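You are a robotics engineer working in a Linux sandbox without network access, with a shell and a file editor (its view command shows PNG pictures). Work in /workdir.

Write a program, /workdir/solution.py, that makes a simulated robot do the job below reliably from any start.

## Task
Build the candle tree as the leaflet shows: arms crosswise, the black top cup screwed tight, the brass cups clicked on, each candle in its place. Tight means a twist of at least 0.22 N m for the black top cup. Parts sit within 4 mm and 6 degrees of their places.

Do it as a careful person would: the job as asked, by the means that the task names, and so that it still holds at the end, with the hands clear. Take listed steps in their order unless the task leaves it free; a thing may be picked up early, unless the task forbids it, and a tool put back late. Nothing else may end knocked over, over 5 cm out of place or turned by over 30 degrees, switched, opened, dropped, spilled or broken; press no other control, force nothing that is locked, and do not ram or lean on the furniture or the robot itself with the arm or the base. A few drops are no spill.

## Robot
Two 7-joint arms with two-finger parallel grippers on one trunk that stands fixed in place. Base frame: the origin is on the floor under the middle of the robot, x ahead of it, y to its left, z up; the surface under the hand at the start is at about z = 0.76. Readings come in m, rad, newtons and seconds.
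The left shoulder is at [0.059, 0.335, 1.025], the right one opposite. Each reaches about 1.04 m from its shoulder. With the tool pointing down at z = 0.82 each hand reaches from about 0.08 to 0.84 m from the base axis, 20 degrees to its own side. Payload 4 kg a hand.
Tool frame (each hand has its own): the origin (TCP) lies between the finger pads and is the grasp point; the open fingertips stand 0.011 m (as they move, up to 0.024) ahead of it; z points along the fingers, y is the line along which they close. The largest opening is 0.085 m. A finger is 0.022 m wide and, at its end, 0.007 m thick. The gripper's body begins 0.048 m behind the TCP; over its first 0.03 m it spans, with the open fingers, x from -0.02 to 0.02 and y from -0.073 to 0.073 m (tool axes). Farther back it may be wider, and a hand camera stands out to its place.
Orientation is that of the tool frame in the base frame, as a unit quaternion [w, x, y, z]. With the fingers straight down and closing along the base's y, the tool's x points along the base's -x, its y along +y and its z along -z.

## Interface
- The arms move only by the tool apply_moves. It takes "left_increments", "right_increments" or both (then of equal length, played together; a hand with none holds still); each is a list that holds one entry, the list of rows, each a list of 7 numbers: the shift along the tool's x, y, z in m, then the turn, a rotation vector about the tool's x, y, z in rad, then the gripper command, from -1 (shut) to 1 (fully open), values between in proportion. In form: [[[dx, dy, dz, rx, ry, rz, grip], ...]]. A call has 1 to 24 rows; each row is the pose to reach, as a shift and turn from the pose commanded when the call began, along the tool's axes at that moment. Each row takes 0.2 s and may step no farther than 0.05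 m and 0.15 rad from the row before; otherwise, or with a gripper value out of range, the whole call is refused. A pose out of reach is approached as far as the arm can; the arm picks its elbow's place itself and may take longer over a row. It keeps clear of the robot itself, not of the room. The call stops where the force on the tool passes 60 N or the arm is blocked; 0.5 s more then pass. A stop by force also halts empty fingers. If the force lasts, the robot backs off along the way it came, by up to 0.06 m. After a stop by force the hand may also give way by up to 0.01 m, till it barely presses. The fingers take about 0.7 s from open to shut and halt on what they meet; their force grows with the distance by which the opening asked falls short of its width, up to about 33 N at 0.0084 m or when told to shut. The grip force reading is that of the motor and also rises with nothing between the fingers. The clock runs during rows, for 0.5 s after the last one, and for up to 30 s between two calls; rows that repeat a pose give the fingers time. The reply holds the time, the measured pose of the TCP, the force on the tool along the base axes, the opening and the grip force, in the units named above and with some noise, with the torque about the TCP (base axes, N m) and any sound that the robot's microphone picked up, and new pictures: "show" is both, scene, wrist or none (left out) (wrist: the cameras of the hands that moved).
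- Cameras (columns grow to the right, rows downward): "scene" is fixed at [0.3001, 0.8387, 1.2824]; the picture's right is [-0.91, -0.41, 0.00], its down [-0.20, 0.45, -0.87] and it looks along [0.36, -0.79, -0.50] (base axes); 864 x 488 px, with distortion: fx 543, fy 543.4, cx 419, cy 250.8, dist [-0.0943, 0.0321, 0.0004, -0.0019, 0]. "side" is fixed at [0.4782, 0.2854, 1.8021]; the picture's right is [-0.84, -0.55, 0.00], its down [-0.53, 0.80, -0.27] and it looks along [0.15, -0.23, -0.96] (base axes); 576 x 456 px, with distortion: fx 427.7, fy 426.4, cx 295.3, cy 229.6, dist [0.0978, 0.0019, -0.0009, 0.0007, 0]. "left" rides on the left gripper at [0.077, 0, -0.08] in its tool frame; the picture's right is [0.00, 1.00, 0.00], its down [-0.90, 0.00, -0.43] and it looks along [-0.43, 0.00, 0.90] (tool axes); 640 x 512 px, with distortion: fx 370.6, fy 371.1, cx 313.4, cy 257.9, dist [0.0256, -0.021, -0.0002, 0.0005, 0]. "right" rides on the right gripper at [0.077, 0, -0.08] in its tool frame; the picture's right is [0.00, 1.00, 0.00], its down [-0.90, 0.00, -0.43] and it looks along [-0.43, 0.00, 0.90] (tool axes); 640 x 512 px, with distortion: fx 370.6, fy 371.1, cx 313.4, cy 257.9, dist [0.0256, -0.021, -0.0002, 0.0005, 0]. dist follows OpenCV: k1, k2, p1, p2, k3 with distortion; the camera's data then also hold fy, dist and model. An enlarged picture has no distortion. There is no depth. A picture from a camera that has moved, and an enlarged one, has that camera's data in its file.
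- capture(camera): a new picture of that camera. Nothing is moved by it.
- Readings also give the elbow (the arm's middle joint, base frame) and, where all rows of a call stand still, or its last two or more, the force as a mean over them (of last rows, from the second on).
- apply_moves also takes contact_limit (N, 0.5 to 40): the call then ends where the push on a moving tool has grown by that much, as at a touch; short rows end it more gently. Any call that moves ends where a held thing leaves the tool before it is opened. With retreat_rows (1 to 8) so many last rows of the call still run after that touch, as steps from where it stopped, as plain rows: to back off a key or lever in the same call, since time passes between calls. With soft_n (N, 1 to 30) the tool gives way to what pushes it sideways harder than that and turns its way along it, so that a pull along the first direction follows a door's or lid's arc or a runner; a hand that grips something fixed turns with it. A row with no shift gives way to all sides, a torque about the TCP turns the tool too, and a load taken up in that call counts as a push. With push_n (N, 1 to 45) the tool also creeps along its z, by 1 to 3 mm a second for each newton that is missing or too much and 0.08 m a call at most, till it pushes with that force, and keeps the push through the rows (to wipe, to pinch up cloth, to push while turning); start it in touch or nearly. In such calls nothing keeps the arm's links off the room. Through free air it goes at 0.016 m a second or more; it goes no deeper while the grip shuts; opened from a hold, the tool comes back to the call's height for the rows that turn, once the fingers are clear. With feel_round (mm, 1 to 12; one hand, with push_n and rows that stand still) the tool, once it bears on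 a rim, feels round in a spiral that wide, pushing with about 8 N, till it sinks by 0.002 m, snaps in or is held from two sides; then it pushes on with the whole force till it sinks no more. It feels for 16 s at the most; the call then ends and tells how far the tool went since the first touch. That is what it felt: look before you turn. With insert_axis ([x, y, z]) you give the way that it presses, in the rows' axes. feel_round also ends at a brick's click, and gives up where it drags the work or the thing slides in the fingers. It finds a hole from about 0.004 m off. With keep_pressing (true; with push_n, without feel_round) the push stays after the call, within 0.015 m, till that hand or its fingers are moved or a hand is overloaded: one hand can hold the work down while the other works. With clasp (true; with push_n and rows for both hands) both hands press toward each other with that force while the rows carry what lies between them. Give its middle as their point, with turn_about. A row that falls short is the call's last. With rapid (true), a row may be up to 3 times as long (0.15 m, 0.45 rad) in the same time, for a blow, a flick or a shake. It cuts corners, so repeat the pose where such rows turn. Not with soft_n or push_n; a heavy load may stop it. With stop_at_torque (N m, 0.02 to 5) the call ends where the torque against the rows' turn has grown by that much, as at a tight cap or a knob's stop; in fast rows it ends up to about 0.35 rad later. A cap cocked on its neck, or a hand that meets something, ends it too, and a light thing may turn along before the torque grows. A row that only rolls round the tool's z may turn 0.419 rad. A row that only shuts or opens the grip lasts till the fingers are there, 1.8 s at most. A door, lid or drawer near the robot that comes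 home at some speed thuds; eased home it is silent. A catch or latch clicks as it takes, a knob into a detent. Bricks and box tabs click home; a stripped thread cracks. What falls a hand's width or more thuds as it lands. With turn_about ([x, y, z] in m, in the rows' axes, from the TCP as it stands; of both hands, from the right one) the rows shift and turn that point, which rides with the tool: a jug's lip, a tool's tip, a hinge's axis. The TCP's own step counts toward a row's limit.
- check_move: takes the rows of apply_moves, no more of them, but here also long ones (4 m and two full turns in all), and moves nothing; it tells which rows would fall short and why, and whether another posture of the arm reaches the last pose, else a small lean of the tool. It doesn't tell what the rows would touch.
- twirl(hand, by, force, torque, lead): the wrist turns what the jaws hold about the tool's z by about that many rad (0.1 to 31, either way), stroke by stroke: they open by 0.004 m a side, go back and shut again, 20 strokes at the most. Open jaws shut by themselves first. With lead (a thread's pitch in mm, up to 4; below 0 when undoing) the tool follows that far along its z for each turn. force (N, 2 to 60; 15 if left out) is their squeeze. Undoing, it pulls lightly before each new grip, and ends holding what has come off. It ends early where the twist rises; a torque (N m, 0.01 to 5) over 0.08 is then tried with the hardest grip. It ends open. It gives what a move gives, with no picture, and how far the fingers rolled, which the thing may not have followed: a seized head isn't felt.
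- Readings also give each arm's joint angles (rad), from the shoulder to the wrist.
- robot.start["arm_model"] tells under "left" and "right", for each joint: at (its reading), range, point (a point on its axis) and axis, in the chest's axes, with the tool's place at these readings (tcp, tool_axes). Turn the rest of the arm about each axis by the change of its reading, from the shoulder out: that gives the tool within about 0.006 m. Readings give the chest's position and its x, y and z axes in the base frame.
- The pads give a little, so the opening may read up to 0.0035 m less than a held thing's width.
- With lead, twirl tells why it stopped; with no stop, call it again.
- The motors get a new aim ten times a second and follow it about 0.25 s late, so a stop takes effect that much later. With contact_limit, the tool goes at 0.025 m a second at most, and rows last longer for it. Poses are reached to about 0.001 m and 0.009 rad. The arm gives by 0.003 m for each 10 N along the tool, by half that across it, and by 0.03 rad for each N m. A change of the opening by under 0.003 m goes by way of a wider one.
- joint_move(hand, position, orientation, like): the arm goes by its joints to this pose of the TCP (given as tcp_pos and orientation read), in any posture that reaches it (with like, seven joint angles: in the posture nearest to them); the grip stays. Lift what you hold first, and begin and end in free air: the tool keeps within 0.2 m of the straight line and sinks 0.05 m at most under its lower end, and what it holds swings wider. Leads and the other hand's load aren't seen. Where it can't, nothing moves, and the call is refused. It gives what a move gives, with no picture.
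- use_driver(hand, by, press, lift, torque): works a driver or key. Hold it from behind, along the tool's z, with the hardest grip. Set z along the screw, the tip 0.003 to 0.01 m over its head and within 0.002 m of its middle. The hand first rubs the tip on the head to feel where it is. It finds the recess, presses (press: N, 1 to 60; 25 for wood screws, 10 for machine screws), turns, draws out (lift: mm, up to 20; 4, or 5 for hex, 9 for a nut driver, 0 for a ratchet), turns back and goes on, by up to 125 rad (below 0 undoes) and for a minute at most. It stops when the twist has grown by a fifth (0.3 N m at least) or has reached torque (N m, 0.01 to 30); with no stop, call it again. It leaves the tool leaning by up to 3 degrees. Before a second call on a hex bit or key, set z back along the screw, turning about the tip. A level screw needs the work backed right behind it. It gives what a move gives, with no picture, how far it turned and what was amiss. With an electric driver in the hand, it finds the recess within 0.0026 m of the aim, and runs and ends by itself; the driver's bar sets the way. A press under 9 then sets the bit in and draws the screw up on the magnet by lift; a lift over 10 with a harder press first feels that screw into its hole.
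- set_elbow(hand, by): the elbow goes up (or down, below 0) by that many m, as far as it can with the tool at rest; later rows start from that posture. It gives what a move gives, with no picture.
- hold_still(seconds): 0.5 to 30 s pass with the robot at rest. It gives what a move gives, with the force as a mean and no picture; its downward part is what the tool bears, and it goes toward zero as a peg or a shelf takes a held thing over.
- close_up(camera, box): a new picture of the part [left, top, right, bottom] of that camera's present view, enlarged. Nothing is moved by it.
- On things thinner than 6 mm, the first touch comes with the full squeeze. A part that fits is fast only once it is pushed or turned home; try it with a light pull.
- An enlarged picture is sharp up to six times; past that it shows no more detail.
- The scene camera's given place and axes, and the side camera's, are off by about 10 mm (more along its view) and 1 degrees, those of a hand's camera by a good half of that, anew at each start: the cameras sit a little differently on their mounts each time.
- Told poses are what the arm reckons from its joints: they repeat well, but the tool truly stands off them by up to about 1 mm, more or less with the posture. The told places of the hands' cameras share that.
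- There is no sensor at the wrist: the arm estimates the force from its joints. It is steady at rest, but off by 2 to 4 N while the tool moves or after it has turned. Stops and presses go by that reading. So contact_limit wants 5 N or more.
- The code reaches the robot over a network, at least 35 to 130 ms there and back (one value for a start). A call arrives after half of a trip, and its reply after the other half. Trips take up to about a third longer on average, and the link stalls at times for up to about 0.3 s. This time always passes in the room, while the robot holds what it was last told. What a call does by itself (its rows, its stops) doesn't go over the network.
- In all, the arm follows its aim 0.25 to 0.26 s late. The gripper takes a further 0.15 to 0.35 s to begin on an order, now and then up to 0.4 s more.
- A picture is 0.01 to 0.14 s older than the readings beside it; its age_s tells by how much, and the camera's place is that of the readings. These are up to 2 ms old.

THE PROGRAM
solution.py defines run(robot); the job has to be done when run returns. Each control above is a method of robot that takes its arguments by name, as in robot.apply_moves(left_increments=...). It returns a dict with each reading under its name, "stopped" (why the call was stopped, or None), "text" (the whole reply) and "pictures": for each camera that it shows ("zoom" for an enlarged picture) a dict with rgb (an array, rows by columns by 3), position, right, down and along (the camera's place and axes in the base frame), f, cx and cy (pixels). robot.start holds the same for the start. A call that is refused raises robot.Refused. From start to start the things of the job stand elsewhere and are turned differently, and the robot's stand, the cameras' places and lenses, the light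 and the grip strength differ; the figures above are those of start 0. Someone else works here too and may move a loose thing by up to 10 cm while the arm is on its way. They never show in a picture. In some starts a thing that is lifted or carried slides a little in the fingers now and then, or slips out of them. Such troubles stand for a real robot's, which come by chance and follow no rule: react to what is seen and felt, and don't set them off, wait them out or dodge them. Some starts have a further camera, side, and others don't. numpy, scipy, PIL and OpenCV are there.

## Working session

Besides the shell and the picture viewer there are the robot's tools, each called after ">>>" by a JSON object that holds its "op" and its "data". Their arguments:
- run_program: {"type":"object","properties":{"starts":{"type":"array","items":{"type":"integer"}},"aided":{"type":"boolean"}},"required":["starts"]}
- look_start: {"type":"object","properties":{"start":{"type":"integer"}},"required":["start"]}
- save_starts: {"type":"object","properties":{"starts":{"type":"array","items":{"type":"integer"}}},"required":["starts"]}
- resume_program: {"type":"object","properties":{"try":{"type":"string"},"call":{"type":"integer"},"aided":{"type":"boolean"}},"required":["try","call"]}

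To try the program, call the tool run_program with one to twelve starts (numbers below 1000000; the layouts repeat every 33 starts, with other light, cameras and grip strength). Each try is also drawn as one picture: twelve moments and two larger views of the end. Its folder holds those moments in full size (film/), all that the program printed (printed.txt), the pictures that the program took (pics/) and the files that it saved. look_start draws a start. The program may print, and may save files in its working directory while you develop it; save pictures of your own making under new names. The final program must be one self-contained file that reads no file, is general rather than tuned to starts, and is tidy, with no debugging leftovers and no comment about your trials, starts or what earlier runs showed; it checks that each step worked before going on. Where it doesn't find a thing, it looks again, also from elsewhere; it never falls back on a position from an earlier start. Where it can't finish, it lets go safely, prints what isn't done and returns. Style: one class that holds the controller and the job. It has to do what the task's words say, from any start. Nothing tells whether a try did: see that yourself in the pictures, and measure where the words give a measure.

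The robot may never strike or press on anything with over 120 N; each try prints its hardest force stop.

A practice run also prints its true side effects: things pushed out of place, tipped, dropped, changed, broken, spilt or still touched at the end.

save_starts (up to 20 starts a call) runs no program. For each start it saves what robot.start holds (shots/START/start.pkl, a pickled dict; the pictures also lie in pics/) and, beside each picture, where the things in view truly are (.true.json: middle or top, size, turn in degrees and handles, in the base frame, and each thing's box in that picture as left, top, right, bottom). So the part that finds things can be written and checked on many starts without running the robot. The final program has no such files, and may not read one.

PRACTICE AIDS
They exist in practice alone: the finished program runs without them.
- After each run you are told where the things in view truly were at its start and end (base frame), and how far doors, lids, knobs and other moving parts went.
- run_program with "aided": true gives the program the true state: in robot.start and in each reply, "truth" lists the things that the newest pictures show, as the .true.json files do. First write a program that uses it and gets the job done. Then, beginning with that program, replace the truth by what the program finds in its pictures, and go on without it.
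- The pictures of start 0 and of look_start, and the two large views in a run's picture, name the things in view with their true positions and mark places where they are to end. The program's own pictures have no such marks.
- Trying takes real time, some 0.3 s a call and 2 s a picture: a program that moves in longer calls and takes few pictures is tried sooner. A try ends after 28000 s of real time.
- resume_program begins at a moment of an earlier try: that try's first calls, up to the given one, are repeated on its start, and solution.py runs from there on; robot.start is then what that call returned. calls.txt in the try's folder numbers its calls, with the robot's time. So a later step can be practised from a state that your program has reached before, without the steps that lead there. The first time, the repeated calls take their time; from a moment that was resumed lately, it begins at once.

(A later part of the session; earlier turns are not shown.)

>>> {"op": "run_program", "data": {"starts": [105,109,113,119,120,125], "aided": true}}

```text
start 105: the program ran to its end; ended at 595 s after 310 calls; force stops 0; side effects: none; picture: runs/036_start105/film.png
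truly, at the start (base frame, m): candle tree base middle [0.543, 0.029, 0.831], turned -90.0 degrees; wide green bead middle [0.622, 0.25, 0.784], turned -109.0 degrees; round red bead middle [0.66, 0.069, 0.778], turned 139.0 degrees; slim white bead middle [0.726, 0.367, 0.782], turned -57.0 degrees; long wooden arm middle [0.605, 0.476, 0.774], turned -156.0 degrees; short wooden arm middle [0.546, 0.208, 0.776], turned -69.0 degrees; green taper candle middle [0.733, -0.083, 0.798], turned -63.0 degrees; green taper candle middle [0.661, -0.197, 0.807], turned -146.0 degrees; white taper candle middle [0.489, -0.251, 0.807], turned 79.0 degrees; white taper candle middle [0.484, -0.204, 0.807], turned -3.0 degrees; red taper candle middle [0.74, -0.198, 0.798], turned 28.0 degrees; black top cup middle [0.466, -0.362, 0.775], turned 32.0 degrees; brass candle cup middle [0.447, 0.15, 0.775], turned 138.0 degrees; brass candle cup middle [0.565, -0.337, 0.775], turned -62.0 degrees; brass candle cup middle [0.553, -0.115, 0.784], turned -152.0 degrees; brass candle cup middle [0.548, -0.216, 0.784], turned 28.0 degrees
truly, at the end (base frame, m): candle tree base middle [0.547, 0.033, 0.831], turned -106.0 degrees; wide green bead middle [0.547, 0.033, 0.797], turned -136.0 degrees; round red bead middle [0.547, 0.033, 0.84], turned 142.0 degrees; slim white bead middle [0.547, 0.032, 0.881], turned -103.0 degrees; long wooden arm middle [0.547, 0.033, 0.821], turned 164.0 degrees; short wooden arm middle [0.547, 0.033, 0.867], turned -106.0 degrees; green taper candle middle [0.733, -0.083, 0.798], turned -63.0 degrees; green taper candle middle [0.661, -0.197, 0.807], turned -146.0 degrees; white taper candle middle [0.489, -0.251, 0.807], turned 79.0 degrees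; white taper candle middle [0.484, -0.204, 0.807], turned -3.0 degrees; red taper candle middle [0.74, -0.198, 0.798], turned 28.0 degrees; black top cup middle [0.547, 0.033, 0.909], turned 12.0 degrees; brass candle cup middle [0.447, 0.15, 0.775], turned 138.0 degrees; brass candle cup middle [0.565, -0.337, 0.775], turned -62.0 degrees; brass candle cup middle [0.553, -0.115, 0.784], turned -152.0 degrees; brass candle cup middle [0.548, -0.216, 0.784], turned 28.0 degrees
TIGHT 117 0.15:117 0.22:117 0.27:117 0.33:118

start 109: the program ran to its end; ended at 582 s after 314 calls; force stops 0; side effects: none; picture: runs/036_start109/film.png
truly, at the start (base frame, m): candle tree base middle [0.593, 0.093, 0.831], turned -9.0 degrees; wide green bead middle [0.746, 0.159, 0.775], turned 149.0 degrees; round red bead middle [0.673, 0.257, 0.787], turned -92.0 degrees; slim white bead middle [0.789, 0.411, 0.782], turned -17.0 degrees; long wooden arm middle [0.651, 0.512, 0.778], turned 136.0 degrees; short wooden arm middle [0.646, 0.354, 0.786], turned 2.0 degrees; green taper candle middle [0.708, -0.305, 0.798], turned -157.0 degrees; green taper candle middle [0.727, -0.131, 0.807], turned 151.0 degrees; white taper candle middle [0.658, -0.213, 0.807], turned 103.0 degrees; white taper candle middle [0.744, -0.209, 0.807], turned -37.0 degrees; red taper candle middle [0.755, -0.255, 0.807], turned -105.0 degrees; black top cup middle [0.578, -0.029, 0.775], turned -114.0 degrees; brass candle cup middle [0.608, -0.157, 0.784], turned 71.0 degrees; brass candle cup middle [0.637, -0.28, 0.784], turned -121.0 degrees; brass candle cup middle [0.759, -0.033, 0.775], turned -123.0 degrees; brass candle cup middle [0.597, -0.357, 0.775],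 turned 132.0 degrees
truly, at the end (base frame, m): candle tree base middle [0.593, 0.096, 0.831], turned -26.0 degrees; wide green bead middle [0.593, 0.096, 0.797], turned 130.0 degrees; round red bead middle [0.593, 0.095, 0.84], turned -109.0 degrees; slim white bead middle [0.592, 0.096, 0.881], turned -62.0 degrees; long wooden arm middle [0.593, 0.096, 0.821], turned 154.0 degrees; short wooden arm middle [0.592, 0.096, 0.867], turned -116.0 degrees; green taper candle middle [0.708, -0.305, 0.798], turned -157.0 degrees; green taper candle middle [0.727, -0.131, 0.807], turned 151.0 degrees; white taper candle middle [0.658, -0.213, 0.807], turned 103.0 degrees; white taper candle middle [0.744, -0.209, 0.807], turned -37.0 degrees; red taper candle middle [0.755, -0.255, 0.807], turned -105.0 degrees; black top cup middle [0.593, 0.096, 0.909], turned 177.0 degrees; brass candle cup middle [0.608, -0.157, 0.784], turned 71.0 degrees; brass candle cup middle [0.637, -0.28, 0.784], turned -121.0 degrees; brass candle cup middle [0.759, -0.033, 0.775], turned -123.0 degrees; brass candle cup middle [0.597, -0.357, 0.775], turned 132.0 degrees
TIGHT -158 0.15:-157 0.22:-157 0.27:-157 0.33:-157

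start 113: the program ran to its end; ended at 743 s after 383 calls; force stops 0; side effects: none; picture: runs/036_start113/film.png
truly, at the start (base frame, m): candle tree base middle [0.577, 0.19, 0.831], turned -16.0 degrees; wide green bead middle [0.505, 0.423, 0.78], turned 9.0 degrees; round red bead middle [0.693, 0.588, 0.778], turned 95.0 degrees; slim white bead middle [0.808, 0.315, 0.772], turned 53.0 degrees; long wooden arm middle [0.647, 0.489, 0.786], turned 3.0 degrees; short wooden arm middle [0.65, 0.434, 0.786], turned 3.0 degrees; green taper candle middle [0.676, -0.18, 0.807], turned -85.0 degrees; green taper candle middle [0.603, -0.085, 0.807], turned 141.0 degrees; white taper candle middle [0.824, 0.024, 0.77], turned 91.0 degrees; white taper candle middle [0.745, -0.126, 0.811], turned -90.0 degrees; red taper candle middle [0.745, -0.09, 0.811], turned -90.0 degrees; black top cup middle [0.671, -0.286, 0.775], turned -176.0 degrees; brass candle cup middle [0.54, -0.076, 0.784], turned 178.0 degrees; brass candle cup middle [0.553, 0.054, 0.775], turned 76.0 degrees; brass candle cup middle [0.711, 0.06, 0.775], turned -65.0 degrees; brass candle cup middle [0.501, -0.21, 0.775], turned 126.0 degrees
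truly, at the end (base frame, m): candle tree base middle [0.661, 0.187, 0.831], turned -30.0 degrees; wide green bead middle [0.66, 0.188, 0.797], turned 58.0 degrees; round red bead middle [0.661, 0.187, 0.84], turned 40.0 degrees; slim white bead middle [0.66, 0.187, 0.881], turned -107.0 degrees; long wooden arm middle [0.661, 0.187, 0.821], turned -121.0 degrees; short wooden arm middle [0.661, 0.187, 0.867], turned -31.0 degrees; green taper candle middle [0.676, -0.18, 0.807], turned -85.0 degrees; green taper candle middle [0.603, -0.085, 0.807], turned 141.0 degrees; white taper candle middle [0.824, 0.024, 0.77], turned 91.0 degrees; white taper candle middle [0.745, -0.126, 0.811], turned -90.0 degrees; red taper candle middle [0.745, -0.09, 0.811], turned -90.0 degrees; black top cup middle [0.661, 0.187, 0.909], turned 153.0 degrees; brass candle cup middle [0.54, -0.076, 0.784], turned 178.0 degrees; brass candle cup middle [0.553, 0.054, 0.775], turned 76.0 degrees; brass candle cup middle [0.711, 0.06, 0.775], turned -65.0 degrees; brass candle cup middle [0.501, -0.21, 0.775], turned 126.0 degrees
Setback: the tree isn't where it was.
TIGHT -177 0.15:-178 0.22:-177 0.27:-177 0.33:-177

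start 119: the program ran to its end; ended at 576 s after 303 calls; force stops 0; side effects: none; picture: runs/036_start119/film.png
truly, at the start (base frame, m): candle tree base middle [0.559, 0.055, 0.831], turned -89.0 degrees; wide green bead middle [0.682, 0.461, 0.775], turned 64.0 degrees; round red bead middle [0.697, 0.088, 0.778], turned -177.0 degrees; slim white bead middle [0.703, 0.302, 0.782], turned -93.0 degrees; long wooden arm middle [0.633, 0.371, 0.786], turned 4.0 degrees; short wooden arm middle [0.58, 0.262, 0.778], turned 130.0 degrees; green taper candle middle [0.578, -0.239, 0.807], turned 83.0 degrees; green taper candle middle [0.745, -0.075, 0.798], turned 10.0 degrees; white taper candle middle [0.745, -0.118, 0.811], turned -90.0 degrees; white taper candle middle [0.618, -0.234, 0.807], turned -166.0 degrees; red taper candle middle [0.662, -0.219, 0.807], turned 80.0 degrees; black top cup middle [0.672, -0.051, 0.775], turned 124.0 degrees; brass candle cup middle [0.488, -0.149, 0.775], turned 109.0 degrees; brass candle cup middle [0.497, -0.242, 0.775], turned 151.0 degrees; brass candle cup middle [0.612, -0.15, 0.784], turned -94.0 degrees; brass candle cup middle [0.649, -0.311, 0.777], turned 144.0 degrees
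truly, at the end (base frame, m): candle tree base middle [0.55, 0.049, 0.831], turned -100.0 degrees; wide green bead middle [0.551, 0.049, 0.797], turned 12.0 degrees; round red bead middle [0.551, 0.049, 0.84], turned -178.0 degrees; slim white bead middle [0.551, 0.049, 0.881], turned -129.0 degrees; long wooden arm middle [0.55, 0.049, 0.821], turned -101.0 degrees; short wooden arm middle [0.55, 0.049, 0.867], turned 169.0 degrees; green taper candle middle [0.578, -0.239, 0.807], turned 83.0 degrees; green taper candle middle [0.745, -0.075, 0.798], turned 10.0 degrees; white taper candle middle [0.745, -0.118, 0.811], turned -90.0 degrees; white taper candle middle [0.618, -0.234, 0.807], turned -166.0 degrees; red taper candle middle [0.662, -0.219, 0.807], turned 80.0 degrees; black top cup middle [0.55, 0.049, 0.909], turned 106.0 degrees; brass candle cup middle [0.488, -0.149, 0.775], turned 109.0 degrees; brass candle cup middle [0.497, -0.242, 0.775], turned 151.0 degrees; brass candle cup middle [0.612, -0.15, 0.784], turned -94.0 degrees; brass candle cup middle [0.649, -0.311, 0.777], turned 144.0 degrees
TIGHT -154 0.15:-154 0.22:-154 0.27:-154 0.33:-154

start 120: the program ran to its end; ended at 578 s after 305 calls; force stops 0; side effects: none; picture: runs/036_start120/film.png
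truly, at the start (base frame, m): candle tree base middle [0.556, 0.11, 0.831], turned -117.0 degrees; wide green bead middle [0.58, 0.501, 0.775], turned -160.0 degrees; round red bead middle [0.485, 0.342, 0.787], turned -7.0 degrees; slim white bead middle [0.551, 0.274, 0.782], turned -73.0 degrees; long wooden arm middle [0.595, 0.39, 0.786], turned 0.0 degrees; short wooden arm middle [0.595, 0.335, 0.786], turned 0.0 degrees; green taper candle middle [0.643, -0.275, 0.807], turned 104.0 degrees; green taper candle middle [0.563, -0.177, 0.807], turned 159.0 degrees; white taper candle middle [0.622, -0.2, 0.807], turned -77.0 degrees; white taper candle middle [0.473, -0.245, 0.807], turned -171.0 degrees; red taper candle middle [0.534, -0.075, 0.798], turned -59.0 degrees; black top cup middle [0.584, -0.044, 0.775], turned -177.0 degrees; brass candle cup middle [0.452, -0.172, 0.777], turned -36.0 degrees; brass candle cup middle [0.647, -0.028, 0.775], turned -2.0 degrees; brass candle cup middle [0.552, -0.265, 0.784], turned -92.0 degrees; brass candle cup middle [0.468, -0.029, 0.775], turned 116.0 degrees
truly, at the end (base frame, m): candle tree base middle [0.551, 0.11, 0.831], turned -127.0 degrees; wide green bead middle [0.551, 0.11, 0.797], turned 137.0 degrees; round red bead middle [0.552, 0.111, 0.84], turned -27.0 degrees; slim white bead middle [0.552, 0.11, 0.881], turned -87.0 degrees; long wooden arm middle [0.551, 0.11, 0.821], turned -37.0 degrees; short wooden arm middle [0.552, 0.11, 0.867], turned 52.0 degrees; green taper candle middle [0.643, -0.275, 0.807], turned 104.0 degrees; green taper candle middle [0.563, -0.177, 0.807], turned 159.0 degrees; white taper candle middle [0.622, -0.2, 0.807], turned -77.0 degrees; white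 taper candle middle [0.473, -0.245, 0.807], turned -171.0 degrees; red taper candle middle [0.534, -0.075, 0.798], turned -59.0 degrees; black top cup middle [0.551, 0.11, 0.909], turned 137.0 degrees; brass candle cup middle [0.452, -0.172, 0.777], turned -36.0 degrees; brass candle cup middle [0.647, -0.028, 0.775], turned -2.0 degrees; brass candle cup middle [0.552, -0.265, 0.784], turned -92.0 degrees; brass candle cup middle [0.468, -0.029, 0.775], turned 116.0 degrees
TIGHT -96 0.15:-96 0.22:-96 0.27:-97 0.33:-96

start 125: the program ran to its end; ended at 758 s after 382 calls; force stops 0; side effects: none; picture: runs/036_start125/film.png
truly, at the start (base frame, m): candle tree base middle [0.482, -0.005, 0.831], turned 9.0 degrees; wide green bead middle [0.391, 0.263, 0.775], turned 142.0 degrees; round red bead middle [0.481, 0.118, 0.778], turned -111.0 degrees; slim white bead middle [0.401, 0.2, 0.772], turned -94.0 degrees; long wooden arm middle [0.571, 0.408, 0.773], turned 13.0 degrees; short wooden arm middle [0.563, 0.22, 0.778], turned 77.0 degrees; green taper candle middle [0.608, -0.195, 0.807], turned -159.0 degrees; green taper candle middle [0.571, -0.1, 0.77], turned 175.0 degrees; white taper candle middle [0.509, -0.297, 0.807], turned 154.0 degrees; white taper candle middle [0.367, -0.191, 0.77], turned -90.0 degrees; red taper candle middle [0.645, -0.24, 0.811], turned -90.0 degrees; black top cup middle [0.521, -0.396, 0.775], turned 47.0 degrees; brass candle cup middle [0.419, -0.384, 0.775], turned -8.0 degrees; brass candle cup middle [0.47, -0.156, 0.784], turned -47.0 degrees; brass candle cup middle [0.606, -0.086, 0.775], turned -100.0 degrees; brass candle cup middle [0.533, -0.206, 0.784], turned 92.0 degrees
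truly, at the end (base frame, m): candle tree base middle [0.48, -0.008, 0.831], turned -9.0 degrees; wide green bead middle [0.48, -0.008, 0.797], turned 136.0 degrees; round red bead middle [0.479, -0.009, 0.84], turned -119.0 degrees; slim white bead middle [0.48, -0.008, 0.881], turned -137.0 degrees; long wooden arm middle [0.48, -0.008, 0.821], turned -10.0 degrees; short wooden arm middle [0.48, -0.008, 0.867], turned 80.0 degrees; green taper candle middle [0.608, -0.195, 0.807], turned -159.0 degrees; green taper candle middle [0.571, -0.1, 0.77], turned 175.0 degrees; white taper candle middle [0.509, -0.297, 0.807], turned 154.0 degrees; white taper candle middle [0.367, -0.191, 0.77], turned -90.0 degrees; red taper candle middle [0.645, -0.24, 0.811], turned -90.0 degrees; black top cup middle [0.48, -0.008, 0.909], turned 32.0 degrees; brass candle cup middle [0.419, -0.384, 0.775], turned -8.0 degrees; brass candle cup middle [0.47, -0.156, 0.784], turned -47.0 degrees; brass candle cup middle [0.606, -0.086, 0.775], turned -100.0 degrees; brass candle cup middle [0.533, -0.206, 0.784], turned 92.0 degrees
Setback: the fingers didn't get hold of the long arm.
TIGHT 41 0.15:41 0.22:41 0.27:41 0.33:41
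```

```bash
cd /workdir && ls && ls runs | tail -20 && wc -l src/*.py && cat runs/036_start113/log.txt | cut -c1-220 | head -120
```

```text
ba.pkl
cams.pkl
exp
found.pkl
lib0.py
log.txt
pics
runs
shots
solution.py
src
src_v1
src_v2
src_v3
start0
survey_prog.py
sv
tools
v
world
029_start97
030_start97
031_start97
032_start97
033_start97
034_start97
035_start105
035_start109
035_start113
035_start114
035_start119
035_start120
035_start121
035_start125
036_start105
036_start109
036_start113
036_start119
036_start120
036_start125
  172 src/a_geom.py
   69 src/b_parts.py
  361 src/c_vision.py
   86 src/d_map.py
  325 src/e_plan.py
  831 src/f_job.py
 1844 total
      #1 5s l face_forward 20 [424.4 177.6 1066.6] F [-3.1  0.5 -6.7] Tz 0.11 w85.2
      #2 9s r face_forward 20 [421.8 -183.3 1079.1] F [-1.1 -2.6  0.2] Tz 0.26 w85.2
      #3 14s l travel 19 [414.0 520.8 1075.9] F [-0.8 -0.1 -6.3] Tz 0.11 w85.2 q [-0.3 -0.   0.4  1.9 -0.3  0.9  0.9]
      #5 17s l travel 12 [414.3 320.3 1076.0] F [-1.6  1.2 -4.8] Tz 0.08 w85.2 q [-0.1 -0.2 -0.1  2.  -0.   0.9  0. ]
      #7 20s l travel 12 [414.6 120.2 1075.6] F [-1.5  1.7 -5.9] Tz 0.03 w85.2 q [ 0.1  0.  -0.7  1.8  0.4  1.  -0.9]
      #9 23s l travel 12 [664.7 120.9 1075.1] F [-1.3  1.4 -6.8] Tz 0.03 w85.2 q [ 0.1  0.6 -0.6  1.2  0.6  1.1 -0.7]
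      #11 26s l travel 12 [664.6 320.2 1075.8] F [-1.7  1.4 -5.7] Tz 0.05 w85.2 q [-0.4  0.5 -0.7  1.3  0.5  1.  -0.3]
      #13 29s l travel 12 [664.4 520.7 1076.1] F [-0.8 -0.1 -4.3] Tz 0.09 w85.2 q [-0.8  0.6 -0.8  1.2  0.4  1.1  0.1]
      #15 32s l travel 12 [515.0 569.3 1076.6] F [-2.3 -1.3 -4.8] Tz 0.22 w85.2 q [-1.3  0.4 -1.   1.6  0.1  0.9  0.4]
      #16 36s l unwind 0 [514.9 569.8 1076.2] F [-1.6 -0.7 -5.2] Tz 0.14 w85.2
      #17 40s r travel 19 [415.0 -480.3 1075.3] F [-0.6 -3.3 -0.9] Tz 0.49 w85.2 q [-0.4 -0.1  0.2  1.9 -0.3  0.9  0.7]
      #19 43s r travel 12 [415.0 -280.0 1075.6] F [-0.6 -3.8 -1.3] Tz 0.55 w85.2 q [-0.3 -0.2 -0.4  2.  -0.   0.9 -0.1]
      #21 46s r travel 12 [415.1 -80.0 1076.0] F [ 0.6 -4.2  1. ] Tz 0.56 w85.2 q [ 0.   0.2 -0.9  1.8  0.6  1.1 -1.1]
      #23 50s r travel 12 [664.9 -80.3 1074.8] F [-0.9 -4.3  0.4] Tz 0.6 w85.2 q [ 0.1  0.7 -0.8  1.1  0.8  1.2 -0.9]
      #25 53s r travel 12 [665.1 -280.0 1075.3] F [-2.7 -3.2 -1.7] Tz 0.6 w85.2 q [-0.4  0.6 -0.9  1.3  0.7  1.1 -0.5]
      #27 56s r travel 12 [664.6 -480.0 1075.5] F [-0.5 -3.9 -0.6] Tz 0.5 w85.2 q [-0.8  0.6 -1.   1.3  0.6  1.1 -0.1]
      #29 59s r travel 12 [515.0 -569.5 1076.1] F [-0.8 -2.8 -0.9] Tz 0.48 w85.2 q [-1.5  0.5 -1.3  1.6  0.4  1.   0.2]
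      #30 62s r unwind 0 [514.7 -569.6 1076.0] F [-1.7 -3.9  2.1] Tz 0.53 w85.2
      #31 86s r travel 13 [493.9 -162.5 1008.6] F [-0.9 -2.4  0.3] Tz 0.46 w85.2 q [-0.   0.2 -0.4  1.9  0.1  0.7  0.1]
      #32 89s r travel 13 [475.1 205.9 915.1] F [ 0.  -3.3 -0.3] Tz 0.51 w85.2 q [ 0.8  0.7 -0.3  1.4  0.5  0.7 -0.5]
      #34 92s r travel 12 [496.2 106.2 915.4] F [-0.6 -5.5  1.2] Tz 0.56 w85.2 q [ 0.5  0.6 -0.4  1.6  0.5  0.5 -0.4]
      #36 95s r travel 12 [595.7 86.5 915.7] F [-0.8 -3.9  0.6] Tz 0.43 w85.2 q [ 0.4  0.8 -0.5  1.4  0.4  0.7 -0.1]
 post [578.8 188.9 760.0] 16.356 err [-84.2 1.9 0.0] tilt 0/0 dyaw 29.4
 survey [0.94, 0.95] green bead [0.506 0.423 0.78 ] 17 r0.56; long arm [0.648 0.489 0.786] 0 r0.68; red bead [0.694 0.588 0.778] 0 r0.75; short arm [0.651 0.434 0.788] 0 r0.63; white bead [0.809 0.314 0.773] 90 r0.73; bl
== #37 95s real 139s filled 0
      #38 101s r travel 19 [402.0 414.0 844.3] F [-1.2 -3.6  2.2] Tz 0.27 w85.2 q [ 1.   1.2 -0.4  0.7  0.5  0.9 -0.3]
      #40 104s r travel 12 [446.8 323.3 843.8] F [-1.1 -4.3  1.2] Tz 0.45 w85.2 q [ 0.9  1.  -0.4  1.1  0.5  0.7 -0.3]
      #42 107s r travel 12 [547.3 327.6 844.2] F [-0.9 -4.7 -0.6] Tz 0.43 w85.2 q [ 0.8  1.2 -0.5  0.7  0.5  0.9 -0. ]
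   #43 fit examine green bead q0.56 moved [-0.1 -0.0 0.2] [-0.3  0.4  1.4] err [-1.1 -0.3 -0.5] tilt 18/18
== #43 107s real 157s filled 0
 take green bead [503.9 422.7 779.8] lean 18 right cost 0.7 tilt 0.78 [-8.0 0.0 26.2] twist -0.4>-0.5 to [578.8 188.9 782.0]
      #45 112s r travel 12 [493.9 418.6 844.1] F [-1.9 -4.4 -0.2] Tz 0.69 w53.2 q [ 1.5  1.3  0.7  1.   0.5  0.4 -1.3]
   #46 fit sight green bead q0.64 moved [0.5 -0.4 -0.5] [0.2 0.1 0.1] err [-0.6 -0.7 -0.7] tilt 17/18
   sight cover 0.77
      #47 116s r take 4 [494.7 418.0 789.0] F [1.6 0.5 1.9] Tz 0.06 w53.2
   #48 fit sight green bead q0.40 moved [0.1 0.0 -0.4] [-0.  -0.1 -0. ] err [-0.6 -0.6 -0.7] tilt 18/18
   sight cover 0.51
      #49 117s r settle 2 [494.8 417.9 788.2] F [1.  1.  1.5] Tz -0.05 w53.2
      #50 119s r set_fingers 3 [494.8 417.8 788.0] F [1.2 1.  1.8] Tz -0.06 w39.6
      #51 122s r travel 16 [532.7 175.2 950.1] F [ 0.5  2.  -0.1] Tz -0.22 w39.6 q [ 1.4  0.7  0.6  1.5  0.4  0.4 -1.1]
   #52 fit look_in_hand green bead q0.88 moved [-0.1 -0.0 0.1] [-0.2  0.2 -0.2] err [-0.6 -0.5 -0.2] tilt 0/0
   #53 fit locate_tree tree q0.03 moved [-4.5 1.1 -0.0] [-0.  0.  0.] err [-88.7 3.0 -0.0] tilt 0/0 dyaw 29.4
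!! 53 Setback: the tree isn't where it was.
      #54 125s r rise 3 [532.8 175.0 980.2] F [ 1.4 -2.3 -1.2] Tz 0.3 w39.6
      #55 129s r travel 19 [556.1 -325.8 808.2] F [ 1.5 -1.8  1.2] Tz 0.35 w39.6 q [-0.1  0.8  0.5  2.1  1.4 -1.  -0.5]
   #56 fit look_in_hand green bead q0.62 moved [-0.1 -0.0 0.1] [-0.  -0.2 -0. ] err [-0.4 0.9 -0.3] tilt 0/0
      #57 131s r settle 2 [556.0 -325.5 798.4] F [ 1.2 -2.3  0.8] Tz 0.35 w39.6
      #58 133s r lower 8 [556.5 -325.4 786.7] F [-0.3  0.6  2.1] Tz 0.04 w39.6
      #59 134s r set_fingers 3 [556.4 -325.5 785.7] F [-0.5 -0.1 -0.4] Tz 0.09 w53.6
      #60 136s r rise 4 [556.1 -325.7 835.3] F [-0.6  0.7  0.3] Tz -0.1 w53.6
      #61 137s r set_fingers 3 [556.2 -325.8 835.4] F [-0.6  0.8  0.7] Tz -0.09 w53.6
      #62 138s r rise 3 [555.8 -325.4 865.5] F [ 0.7  1.  -0.7] Tz -0.02 w53.6
      #63 142s r travel 18 [514.3 -569.5 1075.2] F [ 0.1 -0.5 -2.5] Tz 0.03 w53.6 q [ 0.1  0.3  1.   1.6  2.5 -1.1 -2.1]
      #64 152s r unwind 0 [514.7 -569.7 1075.0] F [-0.6 -0.3 -0.7] Tz -0.04 w53.6
      #65 155s l travel 12 [454.8 610.2 1075.6] F [-2.6 -1.2 -5.7] Tz 0.12 w85.2 q [-0.8  0.2 -0.   1.6 -0.4  1.   1. ]
      #67 158s l travel 12 [454.8 410.1 1075.4] F [-0.7  2.3 -6.3] Tz -0.05 w85.2 q [-0.6 -0.1 -0.2  1.9 -0.2  0.9  0.4]
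      #69 161s l travel 12 [454.7 209.8 1075.5] F [-0.7  2.9 -4.6] Tz -0.05 w85.2 q [-0.3 -0.  -0.7  1.9  0.2  0.9 -0.5]
      #71 164s l travel 12 [704.9 210.2 1075.0] F [-2.7  1.3 -5.9] Tz 0.17 w85.2 q [-0.1  0.6 -0.6  1.1  0.6  1.1 -0.5]
      #73 167s l travel 12 [704.9 410.0 1075.6] F [-1.4  2.3 -5.9] Tz 0.08 w85.2 q [-0.5  0.6 -0.7  1.2  0.5  1.1 -0.2]
      #75 170s l travel 12 [704.7 610.0 1075.5] F [-2.2  2.8 -5.4] Tz -0.14 w85.2 q [-0.8  0.8 -0.8  0.9  0.4  1.2  0.2]
      #77 174s l travel 12 [514.9 569.5 1075.4] F [ 0.6  1.9 -4.3] Tz 0.02 w85.2 q [-1.4  0.4 -1.   1.6  0.2  0.9  0.4]
      #78 177s l unwind 0 [514.9 569.7 1076.2] F [-1.5  1.5 -6.1] Tz 0.0 w85.2
      #79 180s r travel 12 [454.5 -390.2 1075.6] F [0.5 0.6 0.6] Tz -0.13 w85.2 q [-0.5 -0.1 -0.2  1.9 -0.2  0.8  0.3]
      #81 184s r travel 12 [454.8 -190.1 1075.6] F [ 0.4 -0.5 -0.4] Tz 0.02 w85.2 q [-0.2  0.  -0.7  1.9  0.3  0.9 -0.6]
      #83 187s r travel 12 [454.7 10.1 1075.2] F [ 1.1  1.9 -1.3] Tz -0.29 w85.2 q [ 0.4  0.4 -0.8  1.5  0.7  1.2 -1.3]
      #85 190s r travel 12 [705.1 10.1 1075.5] F [-0.2  1.7 -1.1] Tz -0.24 w85.2 q [ 0.4  0.9 -0.7  0.6  0.8  1.4 -0.8]
      #87 193s r travel 12 [704.8 -190.3 1075.5] F [-0.6  0.6 -1.4] Tz -0.11 w85.2 q [-0.1  0.7 -0.8  1.1  0.7  1.2 -0.6]
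      #89 196s r travel 12 [704.3 -389.8 1075.3] F [-0.2  0.9 -1.5] Tz -0.14 w85.2 q [-0.6  0.6 -0.9  1.2  0.6  1.1 -0.3]
      #91 199s r travel 12 [514.8 -569.5 1075.2] F [ 0.5 -0.2  0. ] Tz -0.04 w85.2 q [-1.4  0.5 -1.2  1.6  0.3  1.   0.2]
      #92 203s r unwind 0 [514.6 -569.3 1076.0] F [ 0.6  1.6 -2. ] Tz -0.15 w85.2
      #93 207s r travel 13 [539.5 -161.2 986.6] F [-0.7  0.6 -0.6] Tz -0.12 w85.2 q [ 0.1  0.3 -0.3  1.8  0.1  0.6  0.1]
      #94 211s r travel 13 [563.2 212.1 862.6] F [-1.9  0.6 -1.8] Tz -0.18 w85.2 q [ 0.8  0.9 -0.2  1.2  0.3  0.7 -0.4]
   #95 fit sight green bead q0.00 moved [2.6 0.4 0.1] [-0.   0.4 -0. ] err [104.9 508.6 22.1] tilt 0/0
   sight cover 0.00
      #96 214s r travel 12 [575.9 110.8 862.5] F [-0.2  1.9 -0.9] Tz -0.1 w85.2 q [ 0.6  0.8 -0.2  1.4  0.3  0.5 -0.2]
   #97 fit sight green bead q0.00 moved [1.4 0.4 0.1] [0.1 0.1 0. ] err [103.8 508.6 22.1] tilt 0/0
   sight cover 0.00
      #98 217s r travel 12 [674.3 83.1 862.3] F [ 0.1  0.2 -0.7] Tz -0.06 w85.2 q [ 0.4  0.9 -0.3  1.1  0.3  0.7 -0.1]
   #99 fit sight green bead q0.01 moved [-1.1 0.1 0.1] [ 0.1  0.  -0. ] err [101.3 508.3 22.1] tilt 0/0
   sight cover 0.00
      #100 242s r travel 12 [563.1 211.8 915.5] F [-3.1  2.2 -0.6] Tz -0.34 w85.2 q [ 0.7  0.9 -0.2  1.1  0.3  0.8 -0.3]
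      #102 246s r travel 12 [576.4 110.9 915.5] F [-1.2  0.1 -1.9] Tz -0.06 w85.2 q [ 0.5  0.7 -0.3  1.4  0.3  0.6 -0.2]
      #104 249s r travel 12 [674.7 82.9 915.3] F [-1.2  1.5 -1.1] Tz -0.18 w85.2 q [ 0.4  0.9 -0.3  1.1  0.3  0.8 -0. ]
 post [662.3 187.1 760.0] 76.608 err [-0.7 0.1 0.0] tilt 0/0 dyaw -0.4
 survey [0.94, 0.95] green bead [ 0.561 -0.32   0.775] 0 r0.53; long arm [0.648 0.49  0.786] 0 r0.61; red bead [0.694 0.588 0.778] 0 r0.73; short arm [0.651 0.435 0.785] 0 r0.65; white bead [0.808 0.315 0.773] 90 r0.73; 
== #105 249s real 358s filled 0
 take green bead [561.3 -319.8 775.0] lean 0 right cost 0.8 tilt 0.78 [-8.0 0.0 26.2] twist -0.7>-0.4 to [662.3 187.1 782.0]
      #107 255s r travel 19 [555.0 -315.7 836.0] F [ 0.3  1.1 -0.7] Tz -0.15 w53.2 q [ 1.1  0.9  1.   2.2  0.4 -0.1 -1.6]
   #108 fit sight green bead q0.41 moved [0.5 -0.9 0.0] [-0. -0. -0.] err [-0.2 0.3 0.0] tilt 0/0
   sight cover 0.74
      #109 259s r take 4 [555.5 -316.6 786.9] F [ 1.4 -0.6 -0.2] Tz -0.1 w53.2
   #110 fit sight green bead q0.42 moved [-0.2 -0.2 0.0] [-0.  -0.1  0. ] err [-0.3 0.1 0.0] tilt 0/0
   sight cover 0.53
      #111 260s r settle 2 [555.7 -316.2 786.1] F [ 1.1 -0.9  0.3] Tz -0.06 w53.2
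      #112 262s r set_fingers 3 [555.7 -316.2 786.0] F [ 0.5 -1.1  0. ] Tz -0.02 w39.6
      #113 266s r travel 20 [616.9 173.3 950.2] F [-1.2  0.8  1.5] Tz -0.12 w39.6 q [ 1.1  0.8  0.3  1.4  0.5  0.4 -1. ]
   #114 fit look_in_hand green bead q0.72 moved [-0.0 -0.1 -0.5] [-0.1  0.2 -0.1] err [0.2 -0.4 -0.6] tilt 0/0
   #115 fit locate_tree tree q0.91 moved [0.1 0.0 0.0] [-0.   0.1 -0. ] err [-0.5 0.1 0.0] tilt 0/0 dyaw -0.4
   #116 fit locate_tree tree q0.88 moved [0.0 0.1 -0.3] [ 0.  0. -0.] err [-0.5 0.2 -0.3] tilt 0/0 dyaw -0.4
      #117 270s r travel 12 [655.4 185.3 939.9] F [0.2 0.9 0.5] Tz -0.04 w39.6 q [ 1.   0.8  0.2  1.2  0.5  0.5 -1. ]
   #118 fit look_in_hand green bead q0.67 moved [-0.0 -0.0 0.1] [0.  0.1 0. ] err [-0.3 0.6 0.0] tilt 0/0
      #119 271s r settle 2 [655.5 185.2 931.1] F [-1.4  0.4 -0.9] Tz -0.01 w39.6
      #120 275s r lower 15 [655.2 184.9 903.0] F [-0.9 -0.2 -0.4] Tz -0.02 w39.6
      #121 279s r lower 21 [655.3 184.9 807.6] F [2.1 0.5 3.1] Tz 0.03 w39.6
 slide_on green bead True [0.2 -0.0 -0.0]
      #122 281s r set_fingers 3 [655.3 184.9 807.6] F [2.3 0.7 2.5] Tz 0.04 w53.6
      #123 283s r rise 8 [655.5 184.3 947.9] F [ 1.  -0.3  0.4] Tz -0.01 w53.6
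   #124 fit sight green bead q0.92 moved [-0.2 0.1 0.3] [ 0.2 -0.1  0. ] err [-0.8 0.3 -0.0] tilt 0/0
   sight cover 0.96
== #124 283s real 414s filled 1
      #125 287s r travel 13 [581.0 -209.9 1028.7] F [1.3 0.7 1.8] Tz -0.15 w53.6 q [ 0.1  0.2 -0.1  1.9  0.2  0.5 -0.1]
      #126 290s r travel 13 [514.8 -569.5 1075.4] F [1.  0.5 2.1] Tz -0.13 w53.6 q [-0.6  0.2  0.   1.6 -0.3  1.   0.8]
      #127 293s l travel 12 [548.9 587.9 921.2] F [-1.6  2.  -6.2] Tz 0.0 w85.2 q [-0.6  0.5 -0.   1.8 -0.3  0.5  0.5]
      #129 297s l travel 12 [502.9 451.5 921.8] F [-2.3  1.1 -6.5] Tz 0.07 w85.2 q [-0.2  0.3  0.1  2.1 -0.1  0.3  0.2]
      #131 300s l travel 12 [610.2 355.6 920.7] F [-1.6  1.8 -5. ] Tz 0.07 w85.2 q [ 0.2  0.5  0.3  1.8 -0.   0.4 -0.2]
   #132 fit examine long arm q0.59 moved [-0.0 -0.0 0.1] [-0.1 -0.  -0. ] err [0.8 0.4 0.4] tilt 1/0 dyaw 0.1
== #132 300s real 439s filled 1
 take long arm [647.8 489.4 786.4] lean 0 left cost 2.2 tilt 0.55 [-33.2 0.0 27.8] twist -0.2>-1.6 to [662.4 187.2 811.7]
      #134 305s l travel 12 [614.8 487.8 845.0] F [-0.6  1.1 -4.4] Tz 0.09 w41.2 q [-0.6  0.6 -0.3  1.9 -0.1  0.1  0.4]
   #135 fit sight long arm q0.51 moved [-0.3 0.3 -0.1] [-0.   0.1 -0. ] err [0.5 0.8 0.2] tilt 0/0 dyaw 0.1
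```

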